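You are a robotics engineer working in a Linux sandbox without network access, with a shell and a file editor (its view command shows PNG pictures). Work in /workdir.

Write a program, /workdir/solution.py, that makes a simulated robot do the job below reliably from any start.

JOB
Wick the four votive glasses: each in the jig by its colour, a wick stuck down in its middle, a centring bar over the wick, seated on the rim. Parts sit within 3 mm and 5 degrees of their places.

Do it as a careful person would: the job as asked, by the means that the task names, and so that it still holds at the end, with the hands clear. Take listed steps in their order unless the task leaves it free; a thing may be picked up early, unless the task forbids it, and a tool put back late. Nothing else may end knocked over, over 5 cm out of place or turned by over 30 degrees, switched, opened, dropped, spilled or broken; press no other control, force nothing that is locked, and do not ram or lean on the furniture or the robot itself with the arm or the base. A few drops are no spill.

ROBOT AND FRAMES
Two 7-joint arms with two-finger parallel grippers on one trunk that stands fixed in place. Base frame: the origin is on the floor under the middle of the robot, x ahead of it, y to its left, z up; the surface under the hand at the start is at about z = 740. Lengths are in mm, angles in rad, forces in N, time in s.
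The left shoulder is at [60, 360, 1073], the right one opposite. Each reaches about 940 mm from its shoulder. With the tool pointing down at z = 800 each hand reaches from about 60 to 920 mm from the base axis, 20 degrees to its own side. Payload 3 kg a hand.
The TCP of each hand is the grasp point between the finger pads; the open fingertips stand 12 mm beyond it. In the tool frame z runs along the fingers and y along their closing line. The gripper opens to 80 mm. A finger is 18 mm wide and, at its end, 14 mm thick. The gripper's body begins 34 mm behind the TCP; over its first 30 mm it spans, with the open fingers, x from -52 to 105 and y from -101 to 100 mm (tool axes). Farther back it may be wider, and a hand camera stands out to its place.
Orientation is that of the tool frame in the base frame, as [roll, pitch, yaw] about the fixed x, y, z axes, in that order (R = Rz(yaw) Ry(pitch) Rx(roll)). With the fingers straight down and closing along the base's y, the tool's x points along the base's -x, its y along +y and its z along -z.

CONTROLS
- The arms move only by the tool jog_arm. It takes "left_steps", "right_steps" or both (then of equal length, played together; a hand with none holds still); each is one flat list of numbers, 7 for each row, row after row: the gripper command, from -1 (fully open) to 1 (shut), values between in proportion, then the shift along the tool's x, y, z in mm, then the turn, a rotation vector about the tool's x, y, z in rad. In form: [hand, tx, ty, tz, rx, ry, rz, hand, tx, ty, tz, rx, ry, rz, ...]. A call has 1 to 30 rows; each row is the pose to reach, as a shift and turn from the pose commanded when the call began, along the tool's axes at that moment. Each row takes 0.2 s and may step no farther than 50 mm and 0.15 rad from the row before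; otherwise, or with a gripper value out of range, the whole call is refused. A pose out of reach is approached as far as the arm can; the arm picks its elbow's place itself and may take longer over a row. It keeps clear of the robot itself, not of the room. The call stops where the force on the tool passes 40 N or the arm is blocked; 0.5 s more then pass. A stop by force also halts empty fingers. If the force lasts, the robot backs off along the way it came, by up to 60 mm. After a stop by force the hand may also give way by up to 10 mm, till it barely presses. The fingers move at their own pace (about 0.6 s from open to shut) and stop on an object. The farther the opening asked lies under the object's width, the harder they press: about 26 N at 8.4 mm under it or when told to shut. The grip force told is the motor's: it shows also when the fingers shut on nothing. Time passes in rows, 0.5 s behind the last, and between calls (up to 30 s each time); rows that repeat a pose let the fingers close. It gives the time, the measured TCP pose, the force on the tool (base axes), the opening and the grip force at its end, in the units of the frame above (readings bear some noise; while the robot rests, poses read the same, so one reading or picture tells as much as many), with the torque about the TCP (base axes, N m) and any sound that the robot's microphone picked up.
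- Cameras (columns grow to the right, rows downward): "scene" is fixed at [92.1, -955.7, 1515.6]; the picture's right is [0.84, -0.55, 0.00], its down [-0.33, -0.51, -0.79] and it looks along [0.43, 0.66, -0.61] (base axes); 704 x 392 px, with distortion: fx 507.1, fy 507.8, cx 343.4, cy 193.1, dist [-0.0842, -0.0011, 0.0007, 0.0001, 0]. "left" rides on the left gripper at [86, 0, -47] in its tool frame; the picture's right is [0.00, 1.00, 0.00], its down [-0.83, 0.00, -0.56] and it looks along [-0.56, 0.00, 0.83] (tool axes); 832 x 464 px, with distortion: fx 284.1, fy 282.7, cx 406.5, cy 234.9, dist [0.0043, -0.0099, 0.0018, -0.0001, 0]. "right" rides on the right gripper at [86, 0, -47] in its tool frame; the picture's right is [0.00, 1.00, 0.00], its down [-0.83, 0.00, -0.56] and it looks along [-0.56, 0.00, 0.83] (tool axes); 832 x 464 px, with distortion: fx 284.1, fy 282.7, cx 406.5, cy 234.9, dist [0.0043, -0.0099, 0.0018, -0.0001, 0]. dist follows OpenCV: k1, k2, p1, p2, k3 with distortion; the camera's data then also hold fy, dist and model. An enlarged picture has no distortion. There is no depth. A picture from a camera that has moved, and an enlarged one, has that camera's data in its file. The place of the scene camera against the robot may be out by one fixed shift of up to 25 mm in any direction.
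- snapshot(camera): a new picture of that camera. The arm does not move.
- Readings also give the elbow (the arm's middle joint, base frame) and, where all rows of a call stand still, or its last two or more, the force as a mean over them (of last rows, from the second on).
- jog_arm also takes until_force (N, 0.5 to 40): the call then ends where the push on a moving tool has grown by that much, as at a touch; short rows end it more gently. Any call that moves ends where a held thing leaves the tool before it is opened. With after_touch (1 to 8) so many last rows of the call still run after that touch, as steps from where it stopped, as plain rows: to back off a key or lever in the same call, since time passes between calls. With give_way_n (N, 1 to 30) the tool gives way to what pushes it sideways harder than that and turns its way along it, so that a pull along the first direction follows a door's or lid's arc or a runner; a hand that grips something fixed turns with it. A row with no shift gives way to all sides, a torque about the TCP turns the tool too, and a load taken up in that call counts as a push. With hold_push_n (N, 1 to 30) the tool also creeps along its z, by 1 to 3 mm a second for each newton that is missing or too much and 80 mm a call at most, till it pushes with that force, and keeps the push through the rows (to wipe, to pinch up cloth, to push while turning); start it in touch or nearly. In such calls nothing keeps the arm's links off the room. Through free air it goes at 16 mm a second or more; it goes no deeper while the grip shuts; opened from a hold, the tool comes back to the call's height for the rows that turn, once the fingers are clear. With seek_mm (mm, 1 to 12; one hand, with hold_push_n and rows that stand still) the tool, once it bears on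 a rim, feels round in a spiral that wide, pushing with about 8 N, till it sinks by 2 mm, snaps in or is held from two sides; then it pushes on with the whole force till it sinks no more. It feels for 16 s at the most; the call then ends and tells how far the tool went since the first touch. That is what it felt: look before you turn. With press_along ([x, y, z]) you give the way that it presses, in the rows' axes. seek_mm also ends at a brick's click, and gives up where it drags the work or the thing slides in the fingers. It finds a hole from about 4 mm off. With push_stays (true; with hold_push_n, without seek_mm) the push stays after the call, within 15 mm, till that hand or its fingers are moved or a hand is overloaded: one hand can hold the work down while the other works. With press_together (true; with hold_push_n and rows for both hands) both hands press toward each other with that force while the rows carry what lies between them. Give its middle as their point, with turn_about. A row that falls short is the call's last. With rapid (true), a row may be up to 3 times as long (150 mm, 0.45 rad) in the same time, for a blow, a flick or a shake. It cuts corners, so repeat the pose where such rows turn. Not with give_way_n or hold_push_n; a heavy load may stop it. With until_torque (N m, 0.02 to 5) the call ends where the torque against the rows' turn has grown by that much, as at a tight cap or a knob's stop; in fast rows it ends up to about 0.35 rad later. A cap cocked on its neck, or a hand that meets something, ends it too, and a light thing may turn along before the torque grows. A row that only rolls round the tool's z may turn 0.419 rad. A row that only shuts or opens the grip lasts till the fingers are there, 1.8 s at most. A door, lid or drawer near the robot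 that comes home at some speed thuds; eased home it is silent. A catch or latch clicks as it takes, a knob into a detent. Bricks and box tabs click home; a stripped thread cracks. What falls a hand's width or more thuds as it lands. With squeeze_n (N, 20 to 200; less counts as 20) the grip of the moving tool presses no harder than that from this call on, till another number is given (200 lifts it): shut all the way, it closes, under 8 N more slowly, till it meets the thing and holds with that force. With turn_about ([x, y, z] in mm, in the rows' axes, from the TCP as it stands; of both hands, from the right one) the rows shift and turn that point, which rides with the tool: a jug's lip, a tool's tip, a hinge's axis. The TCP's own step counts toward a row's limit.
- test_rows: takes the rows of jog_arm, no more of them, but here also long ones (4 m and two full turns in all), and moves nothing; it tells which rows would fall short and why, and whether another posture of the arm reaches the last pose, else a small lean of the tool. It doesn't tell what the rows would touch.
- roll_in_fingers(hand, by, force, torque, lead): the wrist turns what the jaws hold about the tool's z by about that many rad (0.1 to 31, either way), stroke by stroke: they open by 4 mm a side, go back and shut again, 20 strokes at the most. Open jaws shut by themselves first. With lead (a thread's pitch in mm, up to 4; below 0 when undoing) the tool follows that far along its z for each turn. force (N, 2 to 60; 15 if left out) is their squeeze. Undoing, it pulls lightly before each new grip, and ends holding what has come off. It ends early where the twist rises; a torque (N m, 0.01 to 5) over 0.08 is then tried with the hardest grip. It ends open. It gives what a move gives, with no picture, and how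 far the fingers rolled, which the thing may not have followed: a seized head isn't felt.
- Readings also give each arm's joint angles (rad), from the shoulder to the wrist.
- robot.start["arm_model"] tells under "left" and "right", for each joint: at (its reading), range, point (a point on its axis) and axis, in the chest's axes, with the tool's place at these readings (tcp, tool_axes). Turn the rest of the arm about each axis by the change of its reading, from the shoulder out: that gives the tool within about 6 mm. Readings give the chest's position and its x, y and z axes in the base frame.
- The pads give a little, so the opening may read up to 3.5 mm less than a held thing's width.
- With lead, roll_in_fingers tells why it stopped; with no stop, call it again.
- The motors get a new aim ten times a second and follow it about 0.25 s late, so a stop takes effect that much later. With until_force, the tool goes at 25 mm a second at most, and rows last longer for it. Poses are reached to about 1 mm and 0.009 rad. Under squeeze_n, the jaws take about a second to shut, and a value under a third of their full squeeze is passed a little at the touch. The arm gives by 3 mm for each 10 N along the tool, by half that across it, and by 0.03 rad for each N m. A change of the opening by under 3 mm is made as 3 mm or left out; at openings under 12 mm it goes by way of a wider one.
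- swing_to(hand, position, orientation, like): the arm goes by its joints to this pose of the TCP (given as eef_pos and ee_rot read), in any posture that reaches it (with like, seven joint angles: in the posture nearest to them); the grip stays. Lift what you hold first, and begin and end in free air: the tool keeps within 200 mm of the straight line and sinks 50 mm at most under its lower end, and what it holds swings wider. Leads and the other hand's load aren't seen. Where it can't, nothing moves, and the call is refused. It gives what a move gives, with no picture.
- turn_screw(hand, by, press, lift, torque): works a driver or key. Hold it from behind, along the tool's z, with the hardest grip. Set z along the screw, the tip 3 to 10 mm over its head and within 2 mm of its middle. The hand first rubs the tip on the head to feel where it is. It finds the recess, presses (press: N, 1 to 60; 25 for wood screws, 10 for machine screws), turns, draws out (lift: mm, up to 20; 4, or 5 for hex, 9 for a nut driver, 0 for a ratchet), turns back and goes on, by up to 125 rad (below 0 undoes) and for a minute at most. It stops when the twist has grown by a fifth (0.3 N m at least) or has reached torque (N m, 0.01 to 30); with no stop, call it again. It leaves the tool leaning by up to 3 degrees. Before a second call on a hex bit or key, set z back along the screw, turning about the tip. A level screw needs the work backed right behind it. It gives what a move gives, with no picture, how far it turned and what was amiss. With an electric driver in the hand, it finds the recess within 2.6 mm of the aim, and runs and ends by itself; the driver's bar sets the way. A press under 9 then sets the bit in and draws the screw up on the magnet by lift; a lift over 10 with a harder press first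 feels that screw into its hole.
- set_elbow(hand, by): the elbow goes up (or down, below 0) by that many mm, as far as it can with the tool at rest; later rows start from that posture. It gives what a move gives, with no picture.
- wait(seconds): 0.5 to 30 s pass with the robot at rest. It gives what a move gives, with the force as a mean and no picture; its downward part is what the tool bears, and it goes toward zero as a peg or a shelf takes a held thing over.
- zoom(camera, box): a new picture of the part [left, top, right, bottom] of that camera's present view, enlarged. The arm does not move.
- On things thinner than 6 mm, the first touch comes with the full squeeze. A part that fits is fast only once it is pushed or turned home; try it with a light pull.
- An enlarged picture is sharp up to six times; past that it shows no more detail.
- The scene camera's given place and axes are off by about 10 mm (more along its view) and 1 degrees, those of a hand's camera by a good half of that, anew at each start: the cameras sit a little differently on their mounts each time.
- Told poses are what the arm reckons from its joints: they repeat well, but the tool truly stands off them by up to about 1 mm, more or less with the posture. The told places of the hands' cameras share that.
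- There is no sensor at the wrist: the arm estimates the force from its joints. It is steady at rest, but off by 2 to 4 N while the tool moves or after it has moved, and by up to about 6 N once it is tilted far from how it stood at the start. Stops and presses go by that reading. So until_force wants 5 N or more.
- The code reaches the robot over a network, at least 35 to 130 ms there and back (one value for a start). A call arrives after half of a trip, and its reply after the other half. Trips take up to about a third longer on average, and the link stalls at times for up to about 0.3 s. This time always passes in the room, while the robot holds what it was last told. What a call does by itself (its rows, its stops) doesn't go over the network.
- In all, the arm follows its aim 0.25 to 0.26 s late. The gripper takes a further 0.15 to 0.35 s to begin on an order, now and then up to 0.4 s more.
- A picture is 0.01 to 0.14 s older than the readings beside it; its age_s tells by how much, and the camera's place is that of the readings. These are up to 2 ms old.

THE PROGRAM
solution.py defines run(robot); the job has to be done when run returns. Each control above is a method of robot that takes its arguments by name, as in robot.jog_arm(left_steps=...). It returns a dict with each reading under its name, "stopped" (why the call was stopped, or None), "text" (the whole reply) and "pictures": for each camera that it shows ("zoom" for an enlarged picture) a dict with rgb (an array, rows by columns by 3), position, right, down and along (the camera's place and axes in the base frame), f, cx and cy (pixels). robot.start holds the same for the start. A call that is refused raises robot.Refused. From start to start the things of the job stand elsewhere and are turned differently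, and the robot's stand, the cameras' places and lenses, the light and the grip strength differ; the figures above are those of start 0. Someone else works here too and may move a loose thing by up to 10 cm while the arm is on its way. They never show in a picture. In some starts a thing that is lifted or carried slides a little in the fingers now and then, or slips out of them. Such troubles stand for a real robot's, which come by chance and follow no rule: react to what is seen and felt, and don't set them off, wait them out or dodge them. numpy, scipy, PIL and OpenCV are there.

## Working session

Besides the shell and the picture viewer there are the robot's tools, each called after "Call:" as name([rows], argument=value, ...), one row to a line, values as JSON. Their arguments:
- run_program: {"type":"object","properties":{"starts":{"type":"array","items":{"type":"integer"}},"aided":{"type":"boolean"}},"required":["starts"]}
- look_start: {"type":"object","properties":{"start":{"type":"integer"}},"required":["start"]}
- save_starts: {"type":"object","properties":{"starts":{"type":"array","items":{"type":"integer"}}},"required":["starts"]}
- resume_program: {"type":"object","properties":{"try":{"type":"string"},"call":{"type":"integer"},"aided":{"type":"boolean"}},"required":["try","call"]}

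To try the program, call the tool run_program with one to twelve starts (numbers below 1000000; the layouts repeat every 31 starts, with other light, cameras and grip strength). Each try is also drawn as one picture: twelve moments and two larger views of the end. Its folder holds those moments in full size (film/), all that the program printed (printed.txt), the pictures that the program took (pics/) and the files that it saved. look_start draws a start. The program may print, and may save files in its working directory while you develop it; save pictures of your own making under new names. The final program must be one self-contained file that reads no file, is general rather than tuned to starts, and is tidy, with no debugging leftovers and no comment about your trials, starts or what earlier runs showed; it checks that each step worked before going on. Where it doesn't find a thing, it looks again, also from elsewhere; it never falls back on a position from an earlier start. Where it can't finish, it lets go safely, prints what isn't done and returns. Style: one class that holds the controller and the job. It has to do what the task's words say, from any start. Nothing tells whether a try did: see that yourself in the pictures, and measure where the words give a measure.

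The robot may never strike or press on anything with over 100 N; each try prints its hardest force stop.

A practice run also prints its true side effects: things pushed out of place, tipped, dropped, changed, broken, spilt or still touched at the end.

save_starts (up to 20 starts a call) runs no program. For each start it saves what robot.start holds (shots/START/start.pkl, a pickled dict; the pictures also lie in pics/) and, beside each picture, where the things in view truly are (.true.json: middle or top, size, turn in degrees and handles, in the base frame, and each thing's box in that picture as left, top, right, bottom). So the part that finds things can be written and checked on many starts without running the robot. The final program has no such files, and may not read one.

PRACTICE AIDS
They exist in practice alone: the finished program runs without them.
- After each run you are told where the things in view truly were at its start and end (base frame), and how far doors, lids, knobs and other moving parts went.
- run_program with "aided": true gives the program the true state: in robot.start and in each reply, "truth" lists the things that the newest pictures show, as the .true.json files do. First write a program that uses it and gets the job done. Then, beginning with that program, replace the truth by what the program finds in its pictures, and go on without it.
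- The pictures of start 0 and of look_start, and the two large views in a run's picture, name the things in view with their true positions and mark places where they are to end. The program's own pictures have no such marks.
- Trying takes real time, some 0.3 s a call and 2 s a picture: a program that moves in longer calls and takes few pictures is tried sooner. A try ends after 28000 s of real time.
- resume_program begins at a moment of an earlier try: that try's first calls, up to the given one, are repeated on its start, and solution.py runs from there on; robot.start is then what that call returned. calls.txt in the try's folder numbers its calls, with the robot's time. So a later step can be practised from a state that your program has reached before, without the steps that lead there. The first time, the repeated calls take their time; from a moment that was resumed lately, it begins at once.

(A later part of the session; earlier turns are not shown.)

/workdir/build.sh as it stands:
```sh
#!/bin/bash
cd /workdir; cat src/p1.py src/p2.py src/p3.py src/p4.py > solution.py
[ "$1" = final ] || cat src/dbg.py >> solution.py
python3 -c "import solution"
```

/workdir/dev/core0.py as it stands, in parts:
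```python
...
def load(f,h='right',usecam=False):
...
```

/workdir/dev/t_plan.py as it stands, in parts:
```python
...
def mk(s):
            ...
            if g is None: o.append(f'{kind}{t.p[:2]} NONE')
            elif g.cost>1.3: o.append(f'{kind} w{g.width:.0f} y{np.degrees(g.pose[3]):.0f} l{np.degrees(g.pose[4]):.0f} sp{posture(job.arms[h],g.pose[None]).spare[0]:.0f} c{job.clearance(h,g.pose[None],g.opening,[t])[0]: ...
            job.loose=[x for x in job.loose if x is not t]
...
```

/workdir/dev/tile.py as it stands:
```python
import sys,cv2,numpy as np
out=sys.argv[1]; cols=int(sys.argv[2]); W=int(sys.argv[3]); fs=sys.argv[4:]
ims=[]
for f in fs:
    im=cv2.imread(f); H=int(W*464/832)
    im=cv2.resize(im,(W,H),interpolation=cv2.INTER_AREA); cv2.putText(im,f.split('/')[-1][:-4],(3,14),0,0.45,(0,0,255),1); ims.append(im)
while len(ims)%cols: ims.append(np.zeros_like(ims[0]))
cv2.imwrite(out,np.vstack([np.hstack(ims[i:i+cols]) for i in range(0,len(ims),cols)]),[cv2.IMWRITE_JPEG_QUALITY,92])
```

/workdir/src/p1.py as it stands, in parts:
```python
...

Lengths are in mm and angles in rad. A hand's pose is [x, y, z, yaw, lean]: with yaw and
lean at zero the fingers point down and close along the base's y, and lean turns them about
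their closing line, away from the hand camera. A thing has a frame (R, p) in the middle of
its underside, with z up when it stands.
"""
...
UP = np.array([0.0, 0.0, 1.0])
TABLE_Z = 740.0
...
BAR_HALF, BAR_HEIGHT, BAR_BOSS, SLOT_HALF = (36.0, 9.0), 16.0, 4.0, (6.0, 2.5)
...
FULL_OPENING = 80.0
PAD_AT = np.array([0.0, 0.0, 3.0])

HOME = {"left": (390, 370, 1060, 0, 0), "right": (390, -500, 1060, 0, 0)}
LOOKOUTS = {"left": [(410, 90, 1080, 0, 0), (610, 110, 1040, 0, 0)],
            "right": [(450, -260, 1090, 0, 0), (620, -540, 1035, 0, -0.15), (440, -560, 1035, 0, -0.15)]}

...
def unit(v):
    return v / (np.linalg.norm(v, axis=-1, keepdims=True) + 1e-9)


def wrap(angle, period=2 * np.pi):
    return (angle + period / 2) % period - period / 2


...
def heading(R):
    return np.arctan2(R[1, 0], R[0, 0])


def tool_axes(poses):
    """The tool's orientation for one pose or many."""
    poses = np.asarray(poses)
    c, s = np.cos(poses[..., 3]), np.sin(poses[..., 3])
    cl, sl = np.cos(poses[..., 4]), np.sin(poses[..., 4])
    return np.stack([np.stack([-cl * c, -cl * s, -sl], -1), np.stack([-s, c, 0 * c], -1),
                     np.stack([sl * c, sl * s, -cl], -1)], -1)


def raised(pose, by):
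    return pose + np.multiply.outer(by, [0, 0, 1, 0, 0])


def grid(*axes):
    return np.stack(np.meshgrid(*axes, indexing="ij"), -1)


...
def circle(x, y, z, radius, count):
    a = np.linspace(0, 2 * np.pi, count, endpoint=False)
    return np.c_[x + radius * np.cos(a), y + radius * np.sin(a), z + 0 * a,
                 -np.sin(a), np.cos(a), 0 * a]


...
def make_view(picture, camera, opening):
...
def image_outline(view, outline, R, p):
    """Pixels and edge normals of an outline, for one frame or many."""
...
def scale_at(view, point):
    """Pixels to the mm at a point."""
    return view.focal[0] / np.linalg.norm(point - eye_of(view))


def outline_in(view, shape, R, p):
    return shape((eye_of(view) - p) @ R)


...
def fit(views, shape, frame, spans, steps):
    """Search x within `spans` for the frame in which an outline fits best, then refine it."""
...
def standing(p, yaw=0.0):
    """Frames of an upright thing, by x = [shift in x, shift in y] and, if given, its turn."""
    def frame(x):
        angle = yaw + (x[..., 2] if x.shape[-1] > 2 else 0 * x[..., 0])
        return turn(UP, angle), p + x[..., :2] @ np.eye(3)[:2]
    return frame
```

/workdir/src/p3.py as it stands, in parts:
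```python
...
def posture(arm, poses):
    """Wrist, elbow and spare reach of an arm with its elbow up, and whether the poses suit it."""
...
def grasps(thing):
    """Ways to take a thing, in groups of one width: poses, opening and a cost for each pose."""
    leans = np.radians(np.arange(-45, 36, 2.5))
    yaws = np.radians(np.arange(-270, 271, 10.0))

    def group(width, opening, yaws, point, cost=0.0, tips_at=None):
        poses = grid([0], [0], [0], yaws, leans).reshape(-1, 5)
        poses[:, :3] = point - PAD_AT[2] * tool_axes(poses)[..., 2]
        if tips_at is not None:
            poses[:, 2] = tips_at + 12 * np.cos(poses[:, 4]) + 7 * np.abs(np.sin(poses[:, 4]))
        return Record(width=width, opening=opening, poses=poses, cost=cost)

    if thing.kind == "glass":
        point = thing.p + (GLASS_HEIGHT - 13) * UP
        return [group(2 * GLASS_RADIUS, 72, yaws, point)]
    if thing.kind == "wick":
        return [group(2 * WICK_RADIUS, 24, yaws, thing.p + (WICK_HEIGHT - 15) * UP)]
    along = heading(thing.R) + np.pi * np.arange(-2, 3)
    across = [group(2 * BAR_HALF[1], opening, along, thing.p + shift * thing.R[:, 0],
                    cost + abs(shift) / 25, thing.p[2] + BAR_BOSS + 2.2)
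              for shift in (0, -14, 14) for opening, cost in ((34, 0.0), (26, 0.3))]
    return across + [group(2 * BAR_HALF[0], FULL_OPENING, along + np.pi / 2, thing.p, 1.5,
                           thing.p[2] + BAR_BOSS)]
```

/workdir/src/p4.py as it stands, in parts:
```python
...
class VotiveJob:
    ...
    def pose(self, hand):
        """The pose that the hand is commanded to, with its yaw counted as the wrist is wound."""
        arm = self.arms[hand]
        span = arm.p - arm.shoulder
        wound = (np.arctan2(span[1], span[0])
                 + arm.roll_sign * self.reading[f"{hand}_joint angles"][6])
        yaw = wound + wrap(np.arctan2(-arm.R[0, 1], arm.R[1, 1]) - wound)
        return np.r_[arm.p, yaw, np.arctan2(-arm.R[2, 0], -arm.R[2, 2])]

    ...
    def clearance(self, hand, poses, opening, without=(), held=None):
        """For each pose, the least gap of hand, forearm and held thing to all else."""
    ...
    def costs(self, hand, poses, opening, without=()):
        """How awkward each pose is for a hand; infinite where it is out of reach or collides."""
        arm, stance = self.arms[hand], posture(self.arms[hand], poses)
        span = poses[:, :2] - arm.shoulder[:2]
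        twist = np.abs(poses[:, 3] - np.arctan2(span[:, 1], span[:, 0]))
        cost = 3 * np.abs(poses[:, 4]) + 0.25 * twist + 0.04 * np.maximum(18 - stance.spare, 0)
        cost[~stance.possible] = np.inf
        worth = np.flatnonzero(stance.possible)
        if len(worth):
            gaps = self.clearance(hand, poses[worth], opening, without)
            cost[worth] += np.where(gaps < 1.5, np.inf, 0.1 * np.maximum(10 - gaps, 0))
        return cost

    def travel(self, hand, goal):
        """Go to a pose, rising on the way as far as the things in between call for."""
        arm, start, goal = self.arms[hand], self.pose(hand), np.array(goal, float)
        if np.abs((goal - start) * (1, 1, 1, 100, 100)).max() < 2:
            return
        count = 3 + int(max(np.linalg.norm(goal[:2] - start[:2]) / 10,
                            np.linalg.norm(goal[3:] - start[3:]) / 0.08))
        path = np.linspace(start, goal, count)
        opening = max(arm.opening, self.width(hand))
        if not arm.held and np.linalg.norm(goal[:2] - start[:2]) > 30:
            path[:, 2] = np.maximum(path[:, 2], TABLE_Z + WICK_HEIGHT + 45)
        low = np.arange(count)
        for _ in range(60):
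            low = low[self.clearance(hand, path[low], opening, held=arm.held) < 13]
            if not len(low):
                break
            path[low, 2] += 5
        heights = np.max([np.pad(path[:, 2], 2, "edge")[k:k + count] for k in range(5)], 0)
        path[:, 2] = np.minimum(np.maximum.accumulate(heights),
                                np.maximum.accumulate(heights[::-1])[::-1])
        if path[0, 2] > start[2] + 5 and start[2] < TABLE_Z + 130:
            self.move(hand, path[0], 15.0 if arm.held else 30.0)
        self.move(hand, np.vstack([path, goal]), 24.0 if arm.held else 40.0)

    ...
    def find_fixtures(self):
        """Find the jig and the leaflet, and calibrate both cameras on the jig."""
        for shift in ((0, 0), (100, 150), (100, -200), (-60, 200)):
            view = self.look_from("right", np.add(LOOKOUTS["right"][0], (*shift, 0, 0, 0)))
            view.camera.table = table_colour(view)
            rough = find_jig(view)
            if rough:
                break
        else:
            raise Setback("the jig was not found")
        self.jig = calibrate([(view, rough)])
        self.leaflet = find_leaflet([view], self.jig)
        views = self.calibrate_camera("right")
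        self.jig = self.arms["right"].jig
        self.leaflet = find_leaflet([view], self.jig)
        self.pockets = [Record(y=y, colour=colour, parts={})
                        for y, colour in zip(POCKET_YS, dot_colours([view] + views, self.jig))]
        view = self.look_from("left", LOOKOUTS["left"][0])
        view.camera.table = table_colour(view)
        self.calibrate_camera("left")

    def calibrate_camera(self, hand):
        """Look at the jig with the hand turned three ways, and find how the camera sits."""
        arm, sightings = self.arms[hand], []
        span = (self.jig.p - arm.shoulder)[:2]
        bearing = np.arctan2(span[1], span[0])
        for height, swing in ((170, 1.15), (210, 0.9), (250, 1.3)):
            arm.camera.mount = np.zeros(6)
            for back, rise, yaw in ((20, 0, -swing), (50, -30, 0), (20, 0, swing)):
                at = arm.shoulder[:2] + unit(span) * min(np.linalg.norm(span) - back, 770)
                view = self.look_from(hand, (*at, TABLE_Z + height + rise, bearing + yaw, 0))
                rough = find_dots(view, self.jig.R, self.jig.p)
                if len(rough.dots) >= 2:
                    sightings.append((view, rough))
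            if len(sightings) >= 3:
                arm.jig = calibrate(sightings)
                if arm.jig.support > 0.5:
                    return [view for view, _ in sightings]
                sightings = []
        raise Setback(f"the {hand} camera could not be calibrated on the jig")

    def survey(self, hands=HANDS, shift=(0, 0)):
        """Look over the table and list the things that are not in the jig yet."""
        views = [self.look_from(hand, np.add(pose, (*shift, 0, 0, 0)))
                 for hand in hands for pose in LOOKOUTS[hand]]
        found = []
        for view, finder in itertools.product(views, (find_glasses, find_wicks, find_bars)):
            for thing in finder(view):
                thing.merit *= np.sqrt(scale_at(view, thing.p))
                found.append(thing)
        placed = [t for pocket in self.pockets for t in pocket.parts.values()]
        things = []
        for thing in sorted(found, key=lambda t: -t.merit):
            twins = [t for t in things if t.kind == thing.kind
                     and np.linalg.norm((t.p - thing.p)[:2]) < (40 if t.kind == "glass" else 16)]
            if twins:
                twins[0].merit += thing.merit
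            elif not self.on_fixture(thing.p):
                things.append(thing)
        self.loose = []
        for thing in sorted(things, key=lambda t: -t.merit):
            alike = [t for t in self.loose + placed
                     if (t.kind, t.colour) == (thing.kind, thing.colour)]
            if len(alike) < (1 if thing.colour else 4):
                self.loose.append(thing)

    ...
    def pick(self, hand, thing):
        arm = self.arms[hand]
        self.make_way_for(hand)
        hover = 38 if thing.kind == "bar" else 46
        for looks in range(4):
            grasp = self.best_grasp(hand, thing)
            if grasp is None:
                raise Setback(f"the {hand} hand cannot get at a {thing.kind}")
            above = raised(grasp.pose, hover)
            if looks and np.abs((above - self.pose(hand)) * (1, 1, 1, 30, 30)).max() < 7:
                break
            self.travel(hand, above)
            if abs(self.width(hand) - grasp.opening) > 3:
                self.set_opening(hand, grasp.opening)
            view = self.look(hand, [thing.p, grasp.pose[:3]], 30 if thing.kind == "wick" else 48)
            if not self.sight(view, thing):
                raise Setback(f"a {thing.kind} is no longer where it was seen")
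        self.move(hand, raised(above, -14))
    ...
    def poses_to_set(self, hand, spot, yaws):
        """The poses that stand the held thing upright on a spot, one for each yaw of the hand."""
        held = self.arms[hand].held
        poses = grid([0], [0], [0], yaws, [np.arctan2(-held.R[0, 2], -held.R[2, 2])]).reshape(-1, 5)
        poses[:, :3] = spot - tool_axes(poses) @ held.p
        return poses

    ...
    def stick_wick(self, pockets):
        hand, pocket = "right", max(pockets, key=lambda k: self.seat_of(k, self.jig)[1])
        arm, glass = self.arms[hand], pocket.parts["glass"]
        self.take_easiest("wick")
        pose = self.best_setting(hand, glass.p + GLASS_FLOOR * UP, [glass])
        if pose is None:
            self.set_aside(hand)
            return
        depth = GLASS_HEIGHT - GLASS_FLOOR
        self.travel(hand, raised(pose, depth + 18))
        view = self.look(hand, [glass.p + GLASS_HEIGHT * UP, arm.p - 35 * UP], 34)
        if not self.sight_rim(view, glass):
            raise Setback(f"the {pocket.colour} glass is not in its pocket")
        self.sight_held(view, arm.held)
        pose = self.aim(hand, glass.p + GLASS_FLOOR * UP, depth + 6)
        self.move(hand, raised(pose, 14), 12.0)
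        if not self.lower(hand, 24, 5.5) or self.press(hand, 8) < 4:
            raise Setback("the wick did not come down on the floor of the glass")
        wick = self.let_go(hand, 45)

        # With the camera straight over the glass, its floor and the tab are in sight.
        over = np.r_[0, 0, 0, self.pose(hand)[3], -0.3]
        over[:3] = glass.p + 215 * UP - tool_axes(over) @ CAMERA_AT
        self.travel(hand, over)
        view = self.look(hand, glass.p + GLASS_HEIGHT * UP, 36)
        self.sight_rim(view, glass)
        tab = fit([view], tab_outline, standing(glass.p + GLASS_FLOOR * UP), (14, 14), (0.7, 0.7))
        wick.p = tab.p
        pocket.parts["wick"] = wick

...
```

```bash
cd /workdir; cat > dev/t_one.py <<'EOF'
import sys; sys.path.insert(0,'dev')
from t_plan import *
job=mk(20)
print(job.jig.p, job.leaflet.p, np.degrees(heading(job.leaflet.R)))
for t in job.loose: print(t.kind,t.p,np.degrees(heading(t.R)))
job.loose=[t for t in job.loose if t.kind=='bar']
for t in job.loose:
    print(t.p)
    for g in grasps(t):
        st=posture(job.arms['right'],g.poses)
        P=g.poses[st.possible]
        if len(P):
            c=job.clearance('right',P,g.opening,[t]); print('  ',g.width,g.opening,len(P),c.max(),P[c.argmax()])
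EOF
python3 dev/t_one.py; ./build.sh
```

```text
[ 613.97 -255.07  740.  ] [ 828.   -357.03  740.  ] 3.709609508606803
glass [800. 133. 740.] 122.0
wick [ 504. -532.  744.] -76.0
bar [ 480. -634.  740.] 98.00000000000001
glass [ 478. -164.  740.] 43.0
wick [ 556. -519.  744.] -76.0
bar [ 750. -529.  740.] -97.0
glass [541. 135. 740.] 18.0
wick [ 608. -505.  744.] -76.0
bar [ 616. -679.  740.] -95.0
glass [759. -55. 740.] 9.0
wick [ 661. -492.  744.] -76.0
bar [ 825. -623.  740.] -119.99999999999999
[ 480. -634.  740.]
   18.0 34 47 24.377700111005424 [ 480.05 -634.39  759.01   -1.43   -0.13]
   18.0 26 47 24.377700111005424 [ 480.05 -634.39  759.01   -1.43   -0.13]
   18.0 34 47 24.377700111005424 [ 482.   -648.25  759.01   -1.43   -0.13]
   18.0 26 47 24.377700111005424 [ 482.   -648.25  759.01   -1.43   -0.13]
   18.0 34 45 24.377700111005424 [ 478.11 -620.52  759.01   -1.43   -0.13]
   18.0 26 45 24.377700111005424 [ 478.11 -620.52  759.01   -1.43   -0.13]
   72.0 80.0 33 22.17770011100538 [ 480.39 -633.95  756.81    0.14   -0.13]
[ 750. -529.  740.]
   18.0 34 59 15.38059996891397 [ 749.87 -530.02  759.87    1.45    0.35]
   18.0 26 59 15.38059996891397 [ 749.87 -530.02  759.87    1.45    0.35]
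   18.0 34 59 13.110033123654006 [ 751.58 -516.12  759.87   -1.69   -0.35]
   18.0 26 59 13.110033123654006 [ 751.58 -516.12  759.87   -1.69   -0.35]
   18.0 34 60 17.651166814173926 [ 748.17 -543.91  759.87   -1.69   -0.35]
   18.0 26 60 17.651166814173926 [ 748.17 -543.91  759.87   -1.69   -0.35]
   72.0 80.0 40 22.17770011100538 [ 750.39 -529.05  756.81   -0.12   -0.13]
[ 616. -679.  740.]
   18.0 34 61 24.377700111005424 [ 615.97 -679.39  759.01   -1.66   -0.13]
   18.0 26 61 24.377700111005424 [ 615.97 -679.39  759.01   -1.66   -0.13]
   18.0 34 60 24.377700111005424 [ 617.19 -665.44  759.01   -1.66   -0.13]
   18.0 26 60 24.377700111005424 [ 617.19 -665.44  759.01   -1.66   -0.13]
   18.0 34 61 24.377700111005424 [ 614.75 -693.34  759.01   -1.66   -0.13]
   18.0 26 61 24.377700111005424 [ 614.75 -693.34  759.01   -1.66   -0.13]
   72.0 80.0 34 22.17770011100538 [ 616.39 -679.03  756.81   -0.09   -0.13]
[ 825. -623.  740.]
   72.0 80.0 21 0.14763580914283025 [ 823.42 -622.09  757.78    2.62   -0.65]
```

View /workdir/shots/20/pics/000_scene.png

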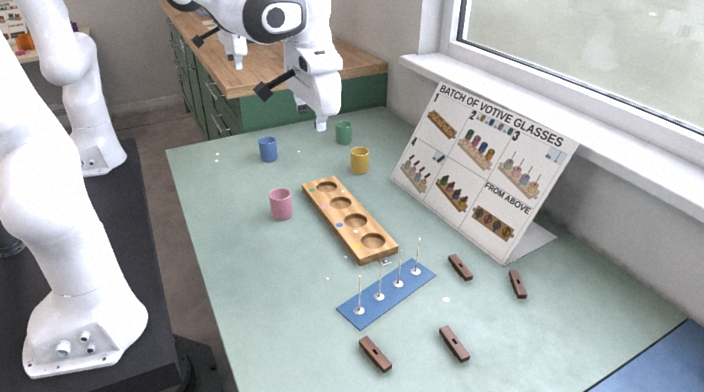

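```bash
cd /workdir; cat > dev/ed.py <<'EOF'
def sub(path, *pairs):
    s=open(path).read()
    for a,b in zip(pairs[::2],pairs[1::2]):
        assert s.count(a)==1,(s.count(a),a)
        s=s.replace(a,b)
    open(path,'w').write(s)
EOF
python3 - <<'EOF'
import sys; sys.path.insert(0,'dev')
from ed import sub
sub('src/p1.py',
'''A hand's pose is [x, y, z, yaw, lean]: with yaw and
lean at zero the fingers point down and close along the base's y, and lean turns them about
their closing line, away from the hand camera. A thing has a frame (R, p) in the middle of
its underside, with z up when it stands.''',
'''A hand's pose is [x, y, z, yaw, lean, tilt]: with the
angles at zero the fingers point down and close along the base's y; lean turns them about
their closing line, away from the hand camera, and tilt takes that line out of level. A thing
has a frame (R, p) in the middle of its underside, with z up when it stands.''',
'''HOME = {"left": (390, 370, 1060, 0, 0), "right": (390, -500, 1060, 0, 0)}
LOOKOUTS = {"left": [(410, 90, 1080, 0, 0), (610, 110, 1040, 0, 0)],
            "right": [(450, -260, 1090, 0, 0), (620, -540, 1035, 0, -0.15), (440, -560, 1035, 0, -0.15)]}''',
'''HOME = {"left": (390, 370, 1060, 0, 0, 0), "right": (390, -500, 1060, 0, 0, 0)}
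LOOKOUTS = {"left": [(410, 90, 1080, 0, 0, 0), (610, 110, 1040, 0, 0, 0)],
            "right": [(450, -260, 1090, 0, 0, 0), (620, -540, 1035, 0, -0.15, 0),
                      (440, -560, 1035, 0, -0.15, 0)]}''',
'''    poses = np.asarray(poses)
    c, s = np.cos(poses[..., 3]), np.sin(poses[..., 3])
    cl, sl = np.cos(poses[..., 4]), np.sin(poses[..., 4])
    return np.stack([np.stack([-cl * c, -cl * s, -sl], -1), np.stack([-s, c, 0 * c], -1),
                     np.stack([sl * c, sl * s, -cl], -1)], -1)
''',
'''    angles = np.asarray(poses)[..., [3, 5, 4]] * (1, 1, -1)
    return Rotation.from_euler("ZXY", angles).as_matrix() * (-1, 1, -1)


def tool_angles(R):
    return Rotation.from_matrix(R * (-1, 1, -1)).as_euler("ZXY")[[0, 2, 1]] * (1, -1, 1)
''',
'[0, 0, 1, 0, 0])','[0, 0, 1, 0, 0, 0])')
sub('src/p3.py',
'''    def group(width, opening, yaws, point, cost=0.0, tips_at=None):
        poses = grid([0], [0], [0], yaws, leans).reshape(-1, 5)
        poses[:, :3] = point - PAD_AT[2] * tool_axes(poses)[..., 2]
        if tips_at is not None:
            poses[:, 2] = tips_at + 12 * np.cos(poses[:, 4]) + 7 * np.abs(np.sin(poses[:, 4]))
        return Record(width=width, opening=opening, poses=poses, cost=cost)
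''',
'''    def group(width, opening, yaws, point, cost=0.0, tilts=(0,)):
        poses = grid([0], [0], [0], yaws, leans, np.radians(tilts)).reshape(-1, 6)
        axes = tool_axes(poses)
        poses[:, :3] = point - PAD_AT[2] * axes[..., 2]
        tips = np.abs(axes[:, 2]) @ (7, opening / 2 + 13, 12)
        lift = np.maximum(TABLE_Z + 2.5 + tips - poses[:, 2], 0)
        poses[:, :3] += lift[:, None] * unit(UP - axes[..., 1] * axes[:, 2:, 1])
        return Record(width=width, opening=opening, poses=poses, cost=cost)
''',
'''    across = [group(2 * BAR_HALF[1], opening, along, thing.p + shift * thing.R[:, 0],
                    cost + abs(shift) / 25, thing.p[2] + BAR_BOSS + 2.2)
              for shift in (0, -14, 14) for opening, cost in ((34, 0.0), (26, 0.3))]
    return across + [group(2 * BAR_HALF[0], FULL_OPENING, along + np.pi / 2, thing.p, 1.5,
                           thing.p[2] + BAR_BOSS)]''',
'''    point = thing.p + (BAR_HEIGHT - 0.8) * UP
    across = [group(2 * BAR_HALF[1], opening, along, point + shift * thing.R[:, 0],
                    cost + abs(shift) / 25, np.arange(-12, 13, 4))
              for shift in (0, -14, 14) for opening, cost in ((34, 0.0), (28, 0.3))]
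    return across + [group(2 * BAR_HALF[0], FULL_OPENING, along + np.pi / 2, point - 2 * UP, 1.5)]''')
sub('src/p4.py',
'''        yaw = wound + wrap(np.arctan2(-arm.R[0, 1], arm.R[1, 1]) - wound)
        return np.r_[arm.p, yaw, np.arctan2(-arm.R[2, 0], -arm.R[2, 2])]''',
'''        yaw, lean, tilt = tool_angles(arm.R)
        return np.r_[arm.p, wound + wrap(yaw - wound), lean, tilt]''',
'cost = 3 * np.abs(poses[:, 4]) + 0.25','cost = np.abs(poses[:, 4:]) @ (3, 6) + 0.25',
'(1, 1, 1, 100, 100)','(1, 1, 1, 100, 100, 100)',
'np.add(LOOKOUTS["right"][0], (*shift, 0, 0, 0))','np.add(LOOKOUTS["right"][0], (*shift, 0, 0, 0, 0))',
'bearing + yaw, 0))','bearing + yaw, 0, 0))',
'np.add(pose, (*shift, 0, 0, 0))','np.add(pose, (*shift, 0, 0, 0, 0))',
'(1, 1, 1, 30, 30)','(1, 1, 1, 30, 30, 30)',
'''        poses = grid([0], [0], [0], yaws, [np.arctan2(-held.R[0, 2], -held.R[2, 2])]).reshape(-1, 5)''',
'''        lean = np.arctan2(-held.R[0, 2], -held.R[2, 2])
        poses = grid([0], [0], [0], yaws, [lean], [0]).reshape(-1, 6)''',
'self.pose(hand)[3], -0.3]','self.pose(hand)[3], -0.3, 0]')
sub('dev/t_plan.py',"l{np.degrees(g.pose[4]):.0f}","l{np.degrees(g.pose[4]):.0f} t{np.degrees(g.pose[5]):.0f} {time.time()-t0:.1f}s")
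EOF
python3 dev/t_plan.py; ./build.sh
```

```text
5 | glass w54 y-50 l22 t0 0.0s sp25 c10
6 | bar w72 y-21 l22 t0 0.0s sp19 c19
7 | bar w18 y-16 l28 t0 0.1s sp9 c11
8 | bar w18 y78 l0 t-8 0.1s sp14 c20
12 | bar w18 y13 l28 t0 0.1s sp10 c11
14 | bar w18 y-97 l0 t12 0.1s sp12 c20
15 | bar w72 y-1 l25 t0 0.0s sp5 c14
16 | glass w54 y-30 l28 t0 0.0s sp16 c24
19 | bar w18 y-70 l12 t12 0.1s sp3 c20
24 | bar w72 y-43 l28 t0 0.0s sp3 c10 | bar w18 y56 l0 t-8 0.1s sp8 c20
26 | bar w72 y141 l-40 t0 0.0s sp3 c17
27 | glass w54 y-30 l35 t0 0.0s sp5 c10
```

Call:
run_program(starts=[0], aided=true)

```text
start 0: the program ran to its end; ended at 432 s after 233 calls; force stops 0; side effects: none; picture: runs/011_start0/film.png
truly, at the start (base frame, mm): green votive glass middle [735.0, 197.0, 771.0], turned 124.0 degrees; votive wick middle [611.0, -497.0, 790.0], turned -85.0 degrees; centring bar middle [513.0, -551.0, 748.0], turned 163.0 degrees; pink votive glass middle [381.0, -34.0, 771.0], turned 179.0 degrees; votive wick middle [665.0, -492.0, 790.0], turned -85.0 degrees; centring bar middle [606.0, -615.0, 748.0], turned 128.0 degrees; blue votive glass middle [500.0, 80.0, 771.0], turned 16.0 degrees; votive wick middle [719.0, -488.0, 790.0], turned -85.0 degrees; centring bar middle [782.0, -607.0, 748.0], turned -122.0 degrees; yellow votive glass middle [757.0, 45.0, 771.0], turned 43.0 degrees; votive wick middle [772.0, -483.0, 790.0], turned -85.0 degrees; centring bar middle [782.0, -680.0, 748.0], turned -159.0 degrees
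truly, at the end (base frame, mm): green votive glass middle [620.0, -127.0, 779.0], turned 104.0 degrees; votive wick middle [456.0, -137.0, 786.0], turned -39.0 degrees; centring bar middle [513.0, -551.0, 748.0], turned 163.0 degrees; pink votive glass middle [620.0, -212.0, 779.0], turned 139.0 degrees; votive wick middle [665.0, -492.0, 790.0], turned -85.0 degrees; centring bar middle [606.0, -615.0, 748.0], turned 128.0 degrees; blue votive glass middle [620.0, -295.0, 779.0], turned -4.0 degrees; votive wick middle [719.0, -488.0, 790.0], turned -85.0 degrees; centring bar middle [782.0, -607.0, 748.0], turned -122.0 degrees; yellow votive glass middle [620.0, -378.0, 779.0], turned -17.0 degrees; votive wick middle [772.0, -483.0, 790.0], turned -85.0 degrees; centring bar middle [782.0, -680.0, 748.0], turned -159.0 degrees; release board middle [691.0, -490.0, 742.0], turned -85.0 degrees
Looking again: a glass is no longer where it was seen.
Looking again: the wick did not come down on the floor of the glass.
Looking again: the wick did not come down on the floor of the glass.
Looking again: the wick did not come down on the floor of the glass.
Looking again: the wick did not come down on the floor of the glass.
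Not done at the yellow pocket: wick, bar.
Not done at the blue pocket: wick, bar.
Not done at the pink pocket: wick, bar.
Not done at the green pocket: wick, bar.
```

```bash
cd /workdir; grep -v '  jog' runs/011_start0/log.txt | cut -c1-260 | head -70; grep -n -A25 'stick_wick' runs/011_start0/log.txt | head -30 | cut -c1-200; tail -1 runs/011_start0/log.txt
```

```text
[5 4s] calib [4] [ 0.13  0.21 -0.28] [ 0.18 -0.55 -0.25] jig [ 611.38 -253.49  740.  ] -0.07 sup 0.83
[11 13s] calib [3, 4, 3] [-0.14  1.86 -0.31] [ 0.09 -0.73 -0.31] jig [ 612.91 -253.01  740.  ] -0.16 sup 0.93
[20 30s] calib [4, 3, 4] [ 6.06  1.13 -4.67] [ 0.45  0.04 -0.1 ] jig [ 612.72 -253.05  740.  ] -0.16 sup 0.93
[20 30s] > survey
[31 45s] found bar[ 512.92 -551.19  740.  ]2.37 bar[ 606.02 -614.91  740.  ]2.17 bar[ 781.58 -680.26  740.  ]2.12 bar[ 781.61 -608.32  740.  ]1.59 yellowglass[756.29  44.52 740.  ]1.82 blueglass[499.37  79.98 740.  ]1.63 greenglass[734.01 196.66 740.  ]1.25 pi
[31 45s] > seat_glass [yellow blue pink green]
[31 45s] > pick right pinkglass[380.51 -33.56 740.  ]
[34 57s]  fit sight glass x [0.11 0.47] p [380.62 -33.09 740.  ] tilt 0.0 yaw 0.0 sup 0.90 ERR [-0.38  0.91  0.  ] truetilt 0
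[37 63s] picked [380.99 -32.96 792.74   0.87  -0.     0.  ] held [ 0.38  0.   52.9 ] w 53.6
[40 68s]  fit seat_glass jig x [-0.09  0.05] p [ 612.82 -252.96  740.  ] tilt 0.0 yaw -0.2 sup 0.91 
[40 68s]  fit sight_held glass x [-0.41 -0.23 -0.01 -0.01] p [ 621.42 -212.45  779.3 ] tilt 0.7 yaw -80.3 sup 0.87 ERR [ 1.05 -0.39 -0.7 ] truetilt 0
[42 72s] > let_go right 55
[45 76s]  fit sight_rim rim x [-1.1  -0.31] p [ 619.83 -211.29  748.  ] tilt 0.0 yaw 0.0 sup 0.93 ERR [-0.17  0.71  0.  ] truetilt 0
[45 76s] > seat_glass [yellow blue green]
[45 76s] > pick right blueglass[499.37  79.98 740.  ]
[49 81s]  fit sight glass x [ 0.02 -0.07] p [499.39  79.91 740.  ] tilt 0.0 yaw 0.0 sup 0.91 ERR [-0.61 -0.09  0.  ] truetilt 0
[52 87s] picked [499.4   80.31 792.26   0.87   0.     0.  ] held [ 0.63 -0.   52.4 ] w 52.8
[55 94s]  fit seat_glass jig x [0.43 0.33] p [ 613.33 -252.68  740.  ] tilt 0.0 yaw -0.2 sup 0.88 
[55 94s]  fit sight_held glass x [-1.23 -0.24 -0.01 -0.02] p [ 622.12 -294.21  778.8 ] tilt 0.6 yaw -60.0 sup 0.91 ERR [ 1.84  0.61 -0.2 ] truetilt 0
[57 97s] > let_go right 55
[60 100s]  fit sight_rim rim x [-0.74 -0.44] p [ 620.47 -295.14  748.  ] tilt 0.0 yaw 0.0 sup 0.96 ERR [ 0.47 -0.14  0.  ] truetilt 0
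[60 100s] > seat_glass [yellow green]
[60 100s] > pick left greenglass[734.01 196.66 740.  ]
[65 110s]  fit sight glass x [ 1.99 -4.99] p [736.   191.67 740.  ] tilt 0.0 yaw 0.0 sup 0.12 ERR [25.   48.67  0.  ] truetilt 0
[65 110s] SETBACK pick a glass is no longer where it was seen
[65 110s] > recover
[66 112s] > survey
[79 130s] found bar[ 606.1  -614.88  740.  ]2.40 bar[ 513.05 -551.17  740.  ]2.08 bar[ 781.74 -680.25  740.  ]1.90 bar[ 781.7  -608.28  740.  ]1.81 yellowglass[756.43  44.3  740.  ]1.81 greenglass[710.99 142.5  740.  ]1.37 wick[ 610.76 -496.88  744.  ]3.25 wic
[79 130s] > seat_glass [yellow green]
[79 130s] > pick left greenglass[710.99 142.5  740.  ]
[83 144s]  fit sight glass x [0.77 0.82] p [711.76 143.32 740.  ] tilt 0.0 yaw 0.0 sup 0.90 ERR [0.76 0.32 0.  ] truetilt 0
[86 150s] picked [711.83 143.69 792.64  -0.35  -0.     0.  ] held [-0.2 -0.  52.7] w 53.3
[89 155s]  fit seat_glass jig x [0.1  0.38] p [ 612.82 -252.67  740.  ] tilt 0.0 yaw -0.2 sup 0.83 
[89 155s]  fit sight_held glass x [-1.03  0.35 -0.01  0.34] p [ 622.74 -128.42  779.84] tilt 0.7 yaw -39.9 sup 0.92 ERR [ 1.46 -0.12 -0.16] truetilt 0
[91 159s] > let_go left 55
[94 162s]  fit sight_rim rim x [-0.93  0.21] p [ 620.23 -126.48  748.  ] tilt 0.0 yaw 0.0 sup 0.93 ERR [0.23 0.52 0.  ] truetilt 0
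[94 162s] > seat_glass [yellow]
[94 162s] > pick right yellowglass[756.43  44.3  740.  ]
[99 174s]  fit sight glass x [0.9  1.22] p [757.33  45.52 740.  ] tilt 0.0 yaw 0.0 sup 0.94 ERR [0.33 0.52 0.  ] truetilt 0
[102 180s] picked [756.94  44.9  791.26   0.53   0.13  -0.  ] held [ 5.83  0.   50.77] w 53.0
[105 187s]  fit seat_glass jig x [0.53 0.37] p [ 613.43 -252.63  740.  ] tilt 0.0 yaw -0.2 sup 0.63 
[105 187s]  fit sight_held glass x [-0.19 -0.63 -0.02  0.15] p [ 621.27 -379.31  779.81] tilt 1.3 yaw -30.0 sup 0.85 ERR [ 0.62 -0.03 -0.2 ] truetilt 0
[107 191s] > let_go right 55
[110 194s]  fit sight_rim rim x [-1.05  0.48] p [ 620.04 -378.18  748.  ] tilt 0.0 yaw 0.0 sup 0.97 ERR [ 0.04 -0.18  0.  ] truetilt 0
[110 194s] > stick_wick [yellow blue pink green]
[110 194s] > pick right wick[ 610.76 -496.88  744.  ]
[114 199s]  fit sight wick x [1.12 0.54] p [ 611.88 -496.34  744.  ] tilt 0.0 yaw 0.0 sup 0.93 ERR [0.88 0.66 0.  ] truetilt 0
[117 205s] picked [ 612.11 -496.17  824.15   -0.18    0.     -0.  ] held [ 0.37 -0.   80.2 ] w 1.8
[120 211s]  fit sight_rim rim x [0.01 0.11] p [ 620.24 -126.36  748.  ] tilt 0.0 yaw 0.0 sup 0.90 ERR [0.24 0.64 0.  ] truetilt 0
[120 211s]  fit sight_held wick x [ 0.03 15.35 -0.13 -0.01] p [ 628.59 -122.21  811.92] tilt 7.3 yaw 20.3 sup 0.89 ERR [  5.13   1.74 -15.45] truetilt 0
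[123 216s] SETBACK stick_wick the wick did not come down on the floor of the glass
[123 216s] > recover
[124 218s] > set_aside right
[126 224s] > let_go right 45
[128 227s] > survey
[142 248s] found bar[ 606.27 -614.81  740.  ]2.38 bar[ 781.91 -680.21  740.  ]2.13 bar[ 513.18 -551.14  740.  ]2.09 bar[ 781.84 -608.27  740.  ]1.78 wick[ 664.88 -492.28  744.  ]2.78 wick[ 719.08 -488.12  744.  ]1.85 wick[ 452.58 -136.45  744.  ]1.59 wick[ 772
[142 248s] > stick_wick [yellow blue pink green]
[142 248s] > pick right wick[ 452.58 -136.45  744.  ]
[145 260s]  fit sight wick x [ 0.25 -1.74] p [ 452.83 -138.2   744.  ] tilt 0.0 yaw 0.0 sup 0.80 ERR [-2.17 -0.2   4.  ] truetilt 0
[148 265s] picked [ 452.93 -138.25  824.15    0.52   -0.     -0.  ] held [-0.14  0.   80.2 ] w 1.8
[151 269s]  fit sight_rim rim x [-0.18  0.23] p [ 620.06 -126.13  748.  ] tilt 0.0 yaw 0.0 sup 0.87 ERR [0.06 0.87 0.  ] truetilt 0
[151 269s]  fit sight_held wick x [14.73 24.32 -0.36  0.03] p [ 632.69 -122.12  808.67] tilt 21.0 yaw 20.1 sup 0.70 ERR [ -5.77  -1.77 -18.38] truetilt 0
[154 275s] SETBACK stick_wick the wick did not come down on the floor of the glass
[154 275s] > recover
[155 277s] > set_aside right
[157 283s] > let_go right 45
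[159 286s] > survey
[172 307s] found bar[ 513.04 -550.91  740.  ]2.58 bar[ 606.12 -614.58  740.  ]2.17 bar[ 781.7  -679.93  740.  ]1.91 bar[ 781.71 -607.91  740.  ]1.57 wick[ 664.83 -492.17  744.  ]2.24 wick[ 718.8  -487.97  744.  ]1.85 wick[ 456.36 -114.55  744.  ]1.56 wick[ 773
[172 307s] > stick_wick [yellow blue pink green]
[172 307s] > pick right wick[ 456.36 -114.55  744.  ]
122:[110 194s] > stick_wick [yellow blue pink green]
123-[110 194s] > pick right wick[ 610.76 -496.88  744.  ]
124-[111 196s]   jog right 3  [619.9, -378.0, 876.9] F [-0.7, -0.5, -1.3] w 66.0 0.1 q [-0.49  0.34  0.44  2.24 -0.38  0.52  0.78]
125-[112 197s]   jog right 6  [610.3, -497.4, 870.2] F [-0.8, 1.1, 1.0] w 66.0 0.1 q [-0.75  0.41  0.5   2.15 -0.32  0.65  0.15]
126-[113 199s]   jog right 2  [610.4, -497.4, 870.3] F [-0.6, 1.1, 1.0] w 23.9 0.1 q [-0.75  0.41  0.5   2.15 -0.32  0.65  0.15]
127-[114 199s]  fit sight wick x [1.12 0.54] p [ 611.88 -496.34  744.  ] tilt 0.0 yaw 0.0 sup 0.93 ERR [0.88 0.66 0.  ] truetilt 0
128-[115 200s]   jog right 3  [611.6, -495.8, 856.2] F [1.6, -1.9, 0.3] w 23.9 0.0 q [-0.73  0.44  0.48  2.15 -0.35  0.63  0.17]
129-[116 203s]   jog right 12 {'until_force': 8.0} [612.3, -496.2, 824.1] F [-0.8, -0.2, 0.8] w 23.9 0.0 q [-0.7   0.51  0.44  2.13 -0.39  0.57  0.21]
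130-[117 205s]   jog right 2  [612.2, -496.2, 824.2] F [-0.9, 0.0, 1.0] w 1.8 25.9 q [-0.7   0.51  0.44  2.13 -0.39  0.57  0.21]
131-[117 205s] picked [ 612.11 -496.17  824.15   -0.18    0.     -0.  ] held [ 0.37 -0.   80.2 ] w 1.8
132-[118 206s]   jog right 3  [612.2, -496.4, 838.8] F [0.6, 0.0, -0.7] w 1.8 26.0 q [-0.71  0.48  0.46  2.14 -0.37  0.6   0.19]
133-[119 211s]   jog right 20  [619.3, -125.5, 907.2] F [0.1, -0.7, 0.4] w 1.8 26.5 q [-0.28  0.5   0.72  1.98 -0.44  0.82  0.33]
134-[120 211s]  fit sight_rim rim x [0.01 0.11] p [ 620.24 -126.36  748.  ] tilt 0.0 yaw 0.0 sup 0.90 ERR [0.24 0.64 0.  ] truetilt 0
135-[120 211s]  fit sight_held wick x [ 0.03 15.35 -0.13 -0.01] p [ 628.59 -122.21  811.92] tilt 7.3 yaw 20.3 sup 0.89 ERR [  5.13   1.74 -15.45] truetilt 0
136-[121 212s]   jog right 3  [622.5, -125.2, 911.2] F [-0.8, -0.5, -0.5] w 1.8 26.2 q [-0.24  0.56  0.71  1.85 -0.41  1.02  0.3 ]
137-[122 214s]   jog right 6  [622.7, -125.8, 863.2] F [-0.3, -0.8, 2.1] w 1.8 26.4 q [-0.2   0.63  0.65  1.86 -0.46  0.94  0.33]
138-[123 216s]   jog right 9 {'until_force': 5.5} [622.5, -125.3, 839.4] F [0.7, 0.2, 1.7] w 1.8 26.5 q [-0.18  0.68  0.63  1.86 -0.49  0.9   0.35]
139:[123 216s] SETBACK stick_wick the wick did not come down on the floor of the glass
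140-[123 216s] > recover
141-[124 218s]   jog right 6  [622.7, -125.0, 879.5] F [-1.4, -0.9, -0.6] w 1.8 25.9 q [-0.23  0.61  0.68  1.86 -0.45  0.97  0.33]
142-[124 218s] > set_aside right
143-[125 221s]   jog right 13  [465.2, -132.0, 856.2] F [0.1, -1.2, 1.1] w 1.8 25.9 q [-0.36  0.31  0.84  2.41 -0.36  0.69  0.26]
144-[126 224s]   jog right 10 {'until_force': 7.0} [464.8, -132.4, 829.6] F [-0.2, -0.2, 1.7] w 1.8 26.1 q [-0.3   0.38  0.76  2.4  -0.45  0.64  0.32]
145-[126 224s] > let_go right 45
146-[127 225s]   jog right 2  [464.8, -132.3, 829.6] F [-0.2, -1.0, 1.9] w 14.8 0.1 q [-0.3   0.38  0.76  2.4  -0.46  0.64  0.31]
147-[128 227s]   jog right 6  [464.7, -131.6, 874.7] F [-0.8, -0.2, -1.8] w 14.8 0.2 q [-0.38  0.25  0.87  2.42 -0.29  0.72  0.2 ]
148-[128 227s] > survey
149-[129 230s]   jog right 13  [389.8, -499.4, 1061.0] F [-0.6, 0.3, -0.7] w 14.8 0.2 q [-0.76 -0.62  0.34  2.66  0.22  1.09 -0.58]
150-[130 232s]   jog left 10  [409.3, 89.5, 1079.8] F [-1.6, -0.8, -0.8] w 66.3 0.1 q [ 0.69 -0.32 -0.03  2.4  -0.01  1.07  0.66]
151-[131 234s]   jog left 2  [409.3, 89.8, 1079.9] F [-1.8, -0.7, -1.2] w 80.1 0.0 q [ 0.69 -0.33 -0.03  2.4  -0.01  1.07  0.66]
[233 432s] END 4 real 629 cpu 47
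```

```bash
cd /workdir; ls runs/011_start0/pics | grep png | tr '\n' ' '; sed -n 112,122p runs/011_start0/calls.txt | cut -c1-150
```

```text
000_left.png 000_right.png 000_scene.png 001_left.png 002_right.png 005_right.png 008_right.png 010_right.png 013_right.png 017_left.png 019_left.png 022_left.png 024_left.png 027_left.png 029_left.png 033_right.png 036_right.png 038_right.png 042_zoom.png 050_right.png 056_zoom.png 061_zoom.png 069_right.png 075_zoom.png 081_zoom.png 086_left.png 089_left.png 094_right.png 096_right.png 098_right.png 103_zoom.png 110_left.png 116_zoom.png 122_zoom.png 129_right.png 135_zoom.png 140_zoom.png 147_zoom.png 160_left.png 163_left.png 167_right.png 169_right.png 171_right.png 175_zoom.png 181_zoom.png 194_left.png 196_left.png 200_right.png 202_right.png 205_right.png 208_zoom.png 215_zoom.png 227_left.png 229_left.png 234_right.png 236_right.png 238_right.png 241_zoom.png 248_zoom.png 260_left.png 262_left.png 266_right.png 268_right.png 271_right.png 112 197.4 s jog_arm
113 198.9 s jog_arm
114 199.0 s zoom
115 200.3 s jog_arm
116 203.3 s jog_arm
117 204.7 s jog_arm
118 205.9 s jog_arm
119 210.7 s jog_arm
120 210.8 s zoom
121 212.1 s jog_arm
122 213.8 s jog_arm
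```

```bash
cd /workdir; python3 dev/tile.py /tmp/a.png 2 832 runs/011_start0/pics/140_zoom.png runs/011_start0/pics/147_zoom.png runs/011_start0/pics/181_zoom.png runs/011_start0/pics/129_right.png
```

```text
(no output)
```

View /tmp/a.png

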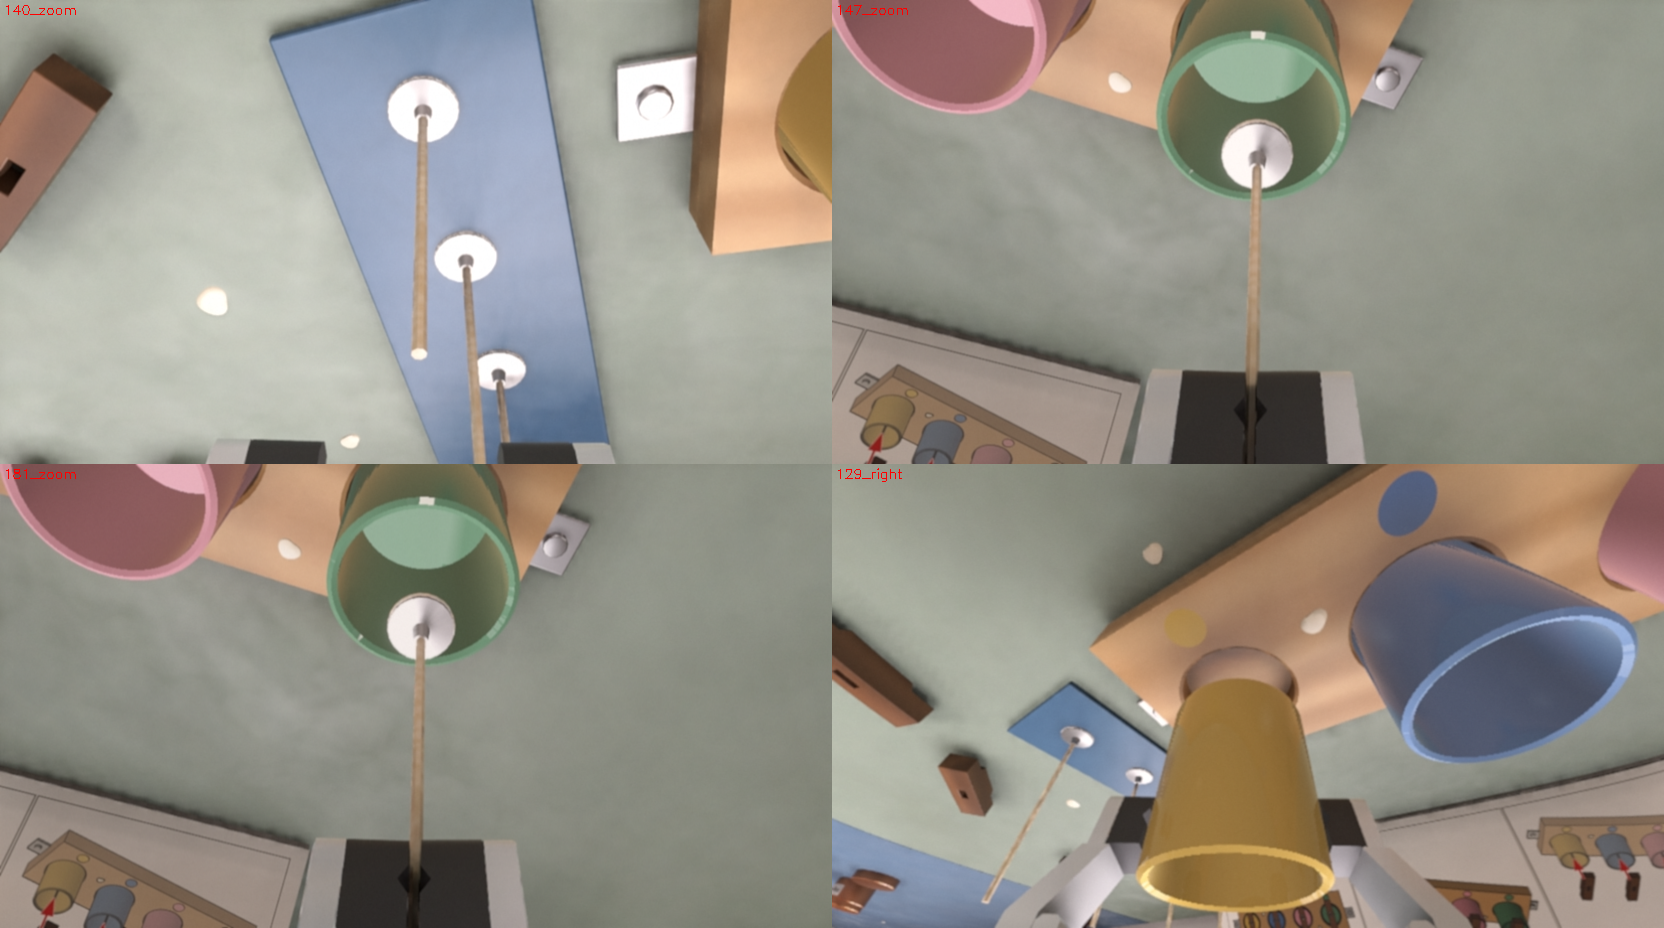

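```bash
cd /workdir; cat > dev/off.py <<'EOF'
import sys,os,glob,pickle,json,time
os.chdir('/workdir')
for k in '1234': exec(open(f'src/p{k}.py').read())
np.set_printoptions(precision=2,suppress=True,linewidth=200)
class Run:
    def __init__(s,name):
        s.dir=glob.glob(f'runs/{int(name):03d}_*')[0]
        s.d=pickle.load(open(s.dir+'/dbg.pkl','rb'))
        files=sorted([f for f in glob.glob(s.dir+'/pics/*.png') if not os.path.basename(f).startswith('000')],key=lambda f:int(os.path.basename(f).split('_')[0]))
        files=files[len(files)-len(s.d['views']):]
        s.v={v['n']:dict(v,file=f) for v,f in zip(s.d['views'],files)}
    def view(s,n):
        m=s.v[n]; pic=dict(m['pic'],rgb=cv2.imread(m['file'])[...,::-1].copy())
        cam=Record(offset=m['offset'],mount=s.d['mounts'][m['hand']].copy(),table=s.d['tables'][m['hand']])
        v=make_view(pic,cam,m['opening']); v.rgb=pic['rgb']; v.truth=m['truth']; v.hand=m['hand']
        v.held=m['held'][m['hand']] and Record(**m['held'][m['hand']]); v.file=m['file']
        return v
def draw(v,items,img=None):
    img=v.rgb[...,::-1].copy() if img is None else img
    for k,(shape,R,p) in enumerate(items):
        px,_=image_outline(v,outline_in(v,shape,R,p),R,p)
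        for q in px: cv2.circle(img,(int(q[0]*16),int(q[1]*16)),14,[(0,0,255),(255,0,0),(0,255,0),(0,255,255)][k%4],-1,cv2.LINE_AA,4)
    return img
EOF
cat > dev/t1.py <<'EOF'
from off import *
r=Run(11)
for n,p in ((114,(611.88,-496.34,744.)),(145,(455.,-138,740.))):
    v=r.view(n); p=np.array(p)
    for h in (1,1.5,2,2.5):
      print(n,h,[ '%.2f'%fit([v],lambda e:circle(0,0,h,rad,40),standing(p),(3,3),(.5,.5)).support for rad in (8.5,8.75,9,9.25,9.5,9.75,10)])
v=r.view(114)
im=v.rgb[50:170,340:510,::-1]; a=cv2.resize(im,None,fx=5,fy=5,interpolation=cv2.INTER_CUBIC)
v=r.view(120)
im=v.rgb[95:215,340:510,::-1]; b=cv2.resize(im,None,fx=5,fy=5,interpolation=cv2.INTER_CUBIC)
cv2.imwrite('/tmp/a.png',np.hstack([a,b]))
print(scale_at(r.view(114),np.array([611.88,-496.34,744.])),scale_at(v,v.p-80*UP))
EOF
python3 dev/t1.py
```

```text
114 1 ['0.35', '0.39', '0.44', '0.53', '0.77', '0.90', '0.89']
114 1.5 ['0.35', '0.39', '0.46', '0.56', '0.79', '0.90', '0.89']
114 2 ['0.36', '0.40', '0.39', '0.57', '0.82', '0.90', '0.90']
114 2.5 ['0.36', '0.41', '0.45', '0.60', '0.85', '0.90', '0.88']
145 1 ['0.22', '0.26', '0.29', '0.52', '0.68', '0.76', '0.74']
145 1.5 ['0.20', '0.25', '0.29', '0.41', '0.71', '0.76', '0.75']
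145 2 ['0.16', '0.26', '0.27', '0.54', '0.72', '0.76', '0.75']
145 2.5 ['0.16', '0.22', '0.30', '0.46', '0.73', '0.77', '0.76']
3.519239943552252 3.9201212716377243
```

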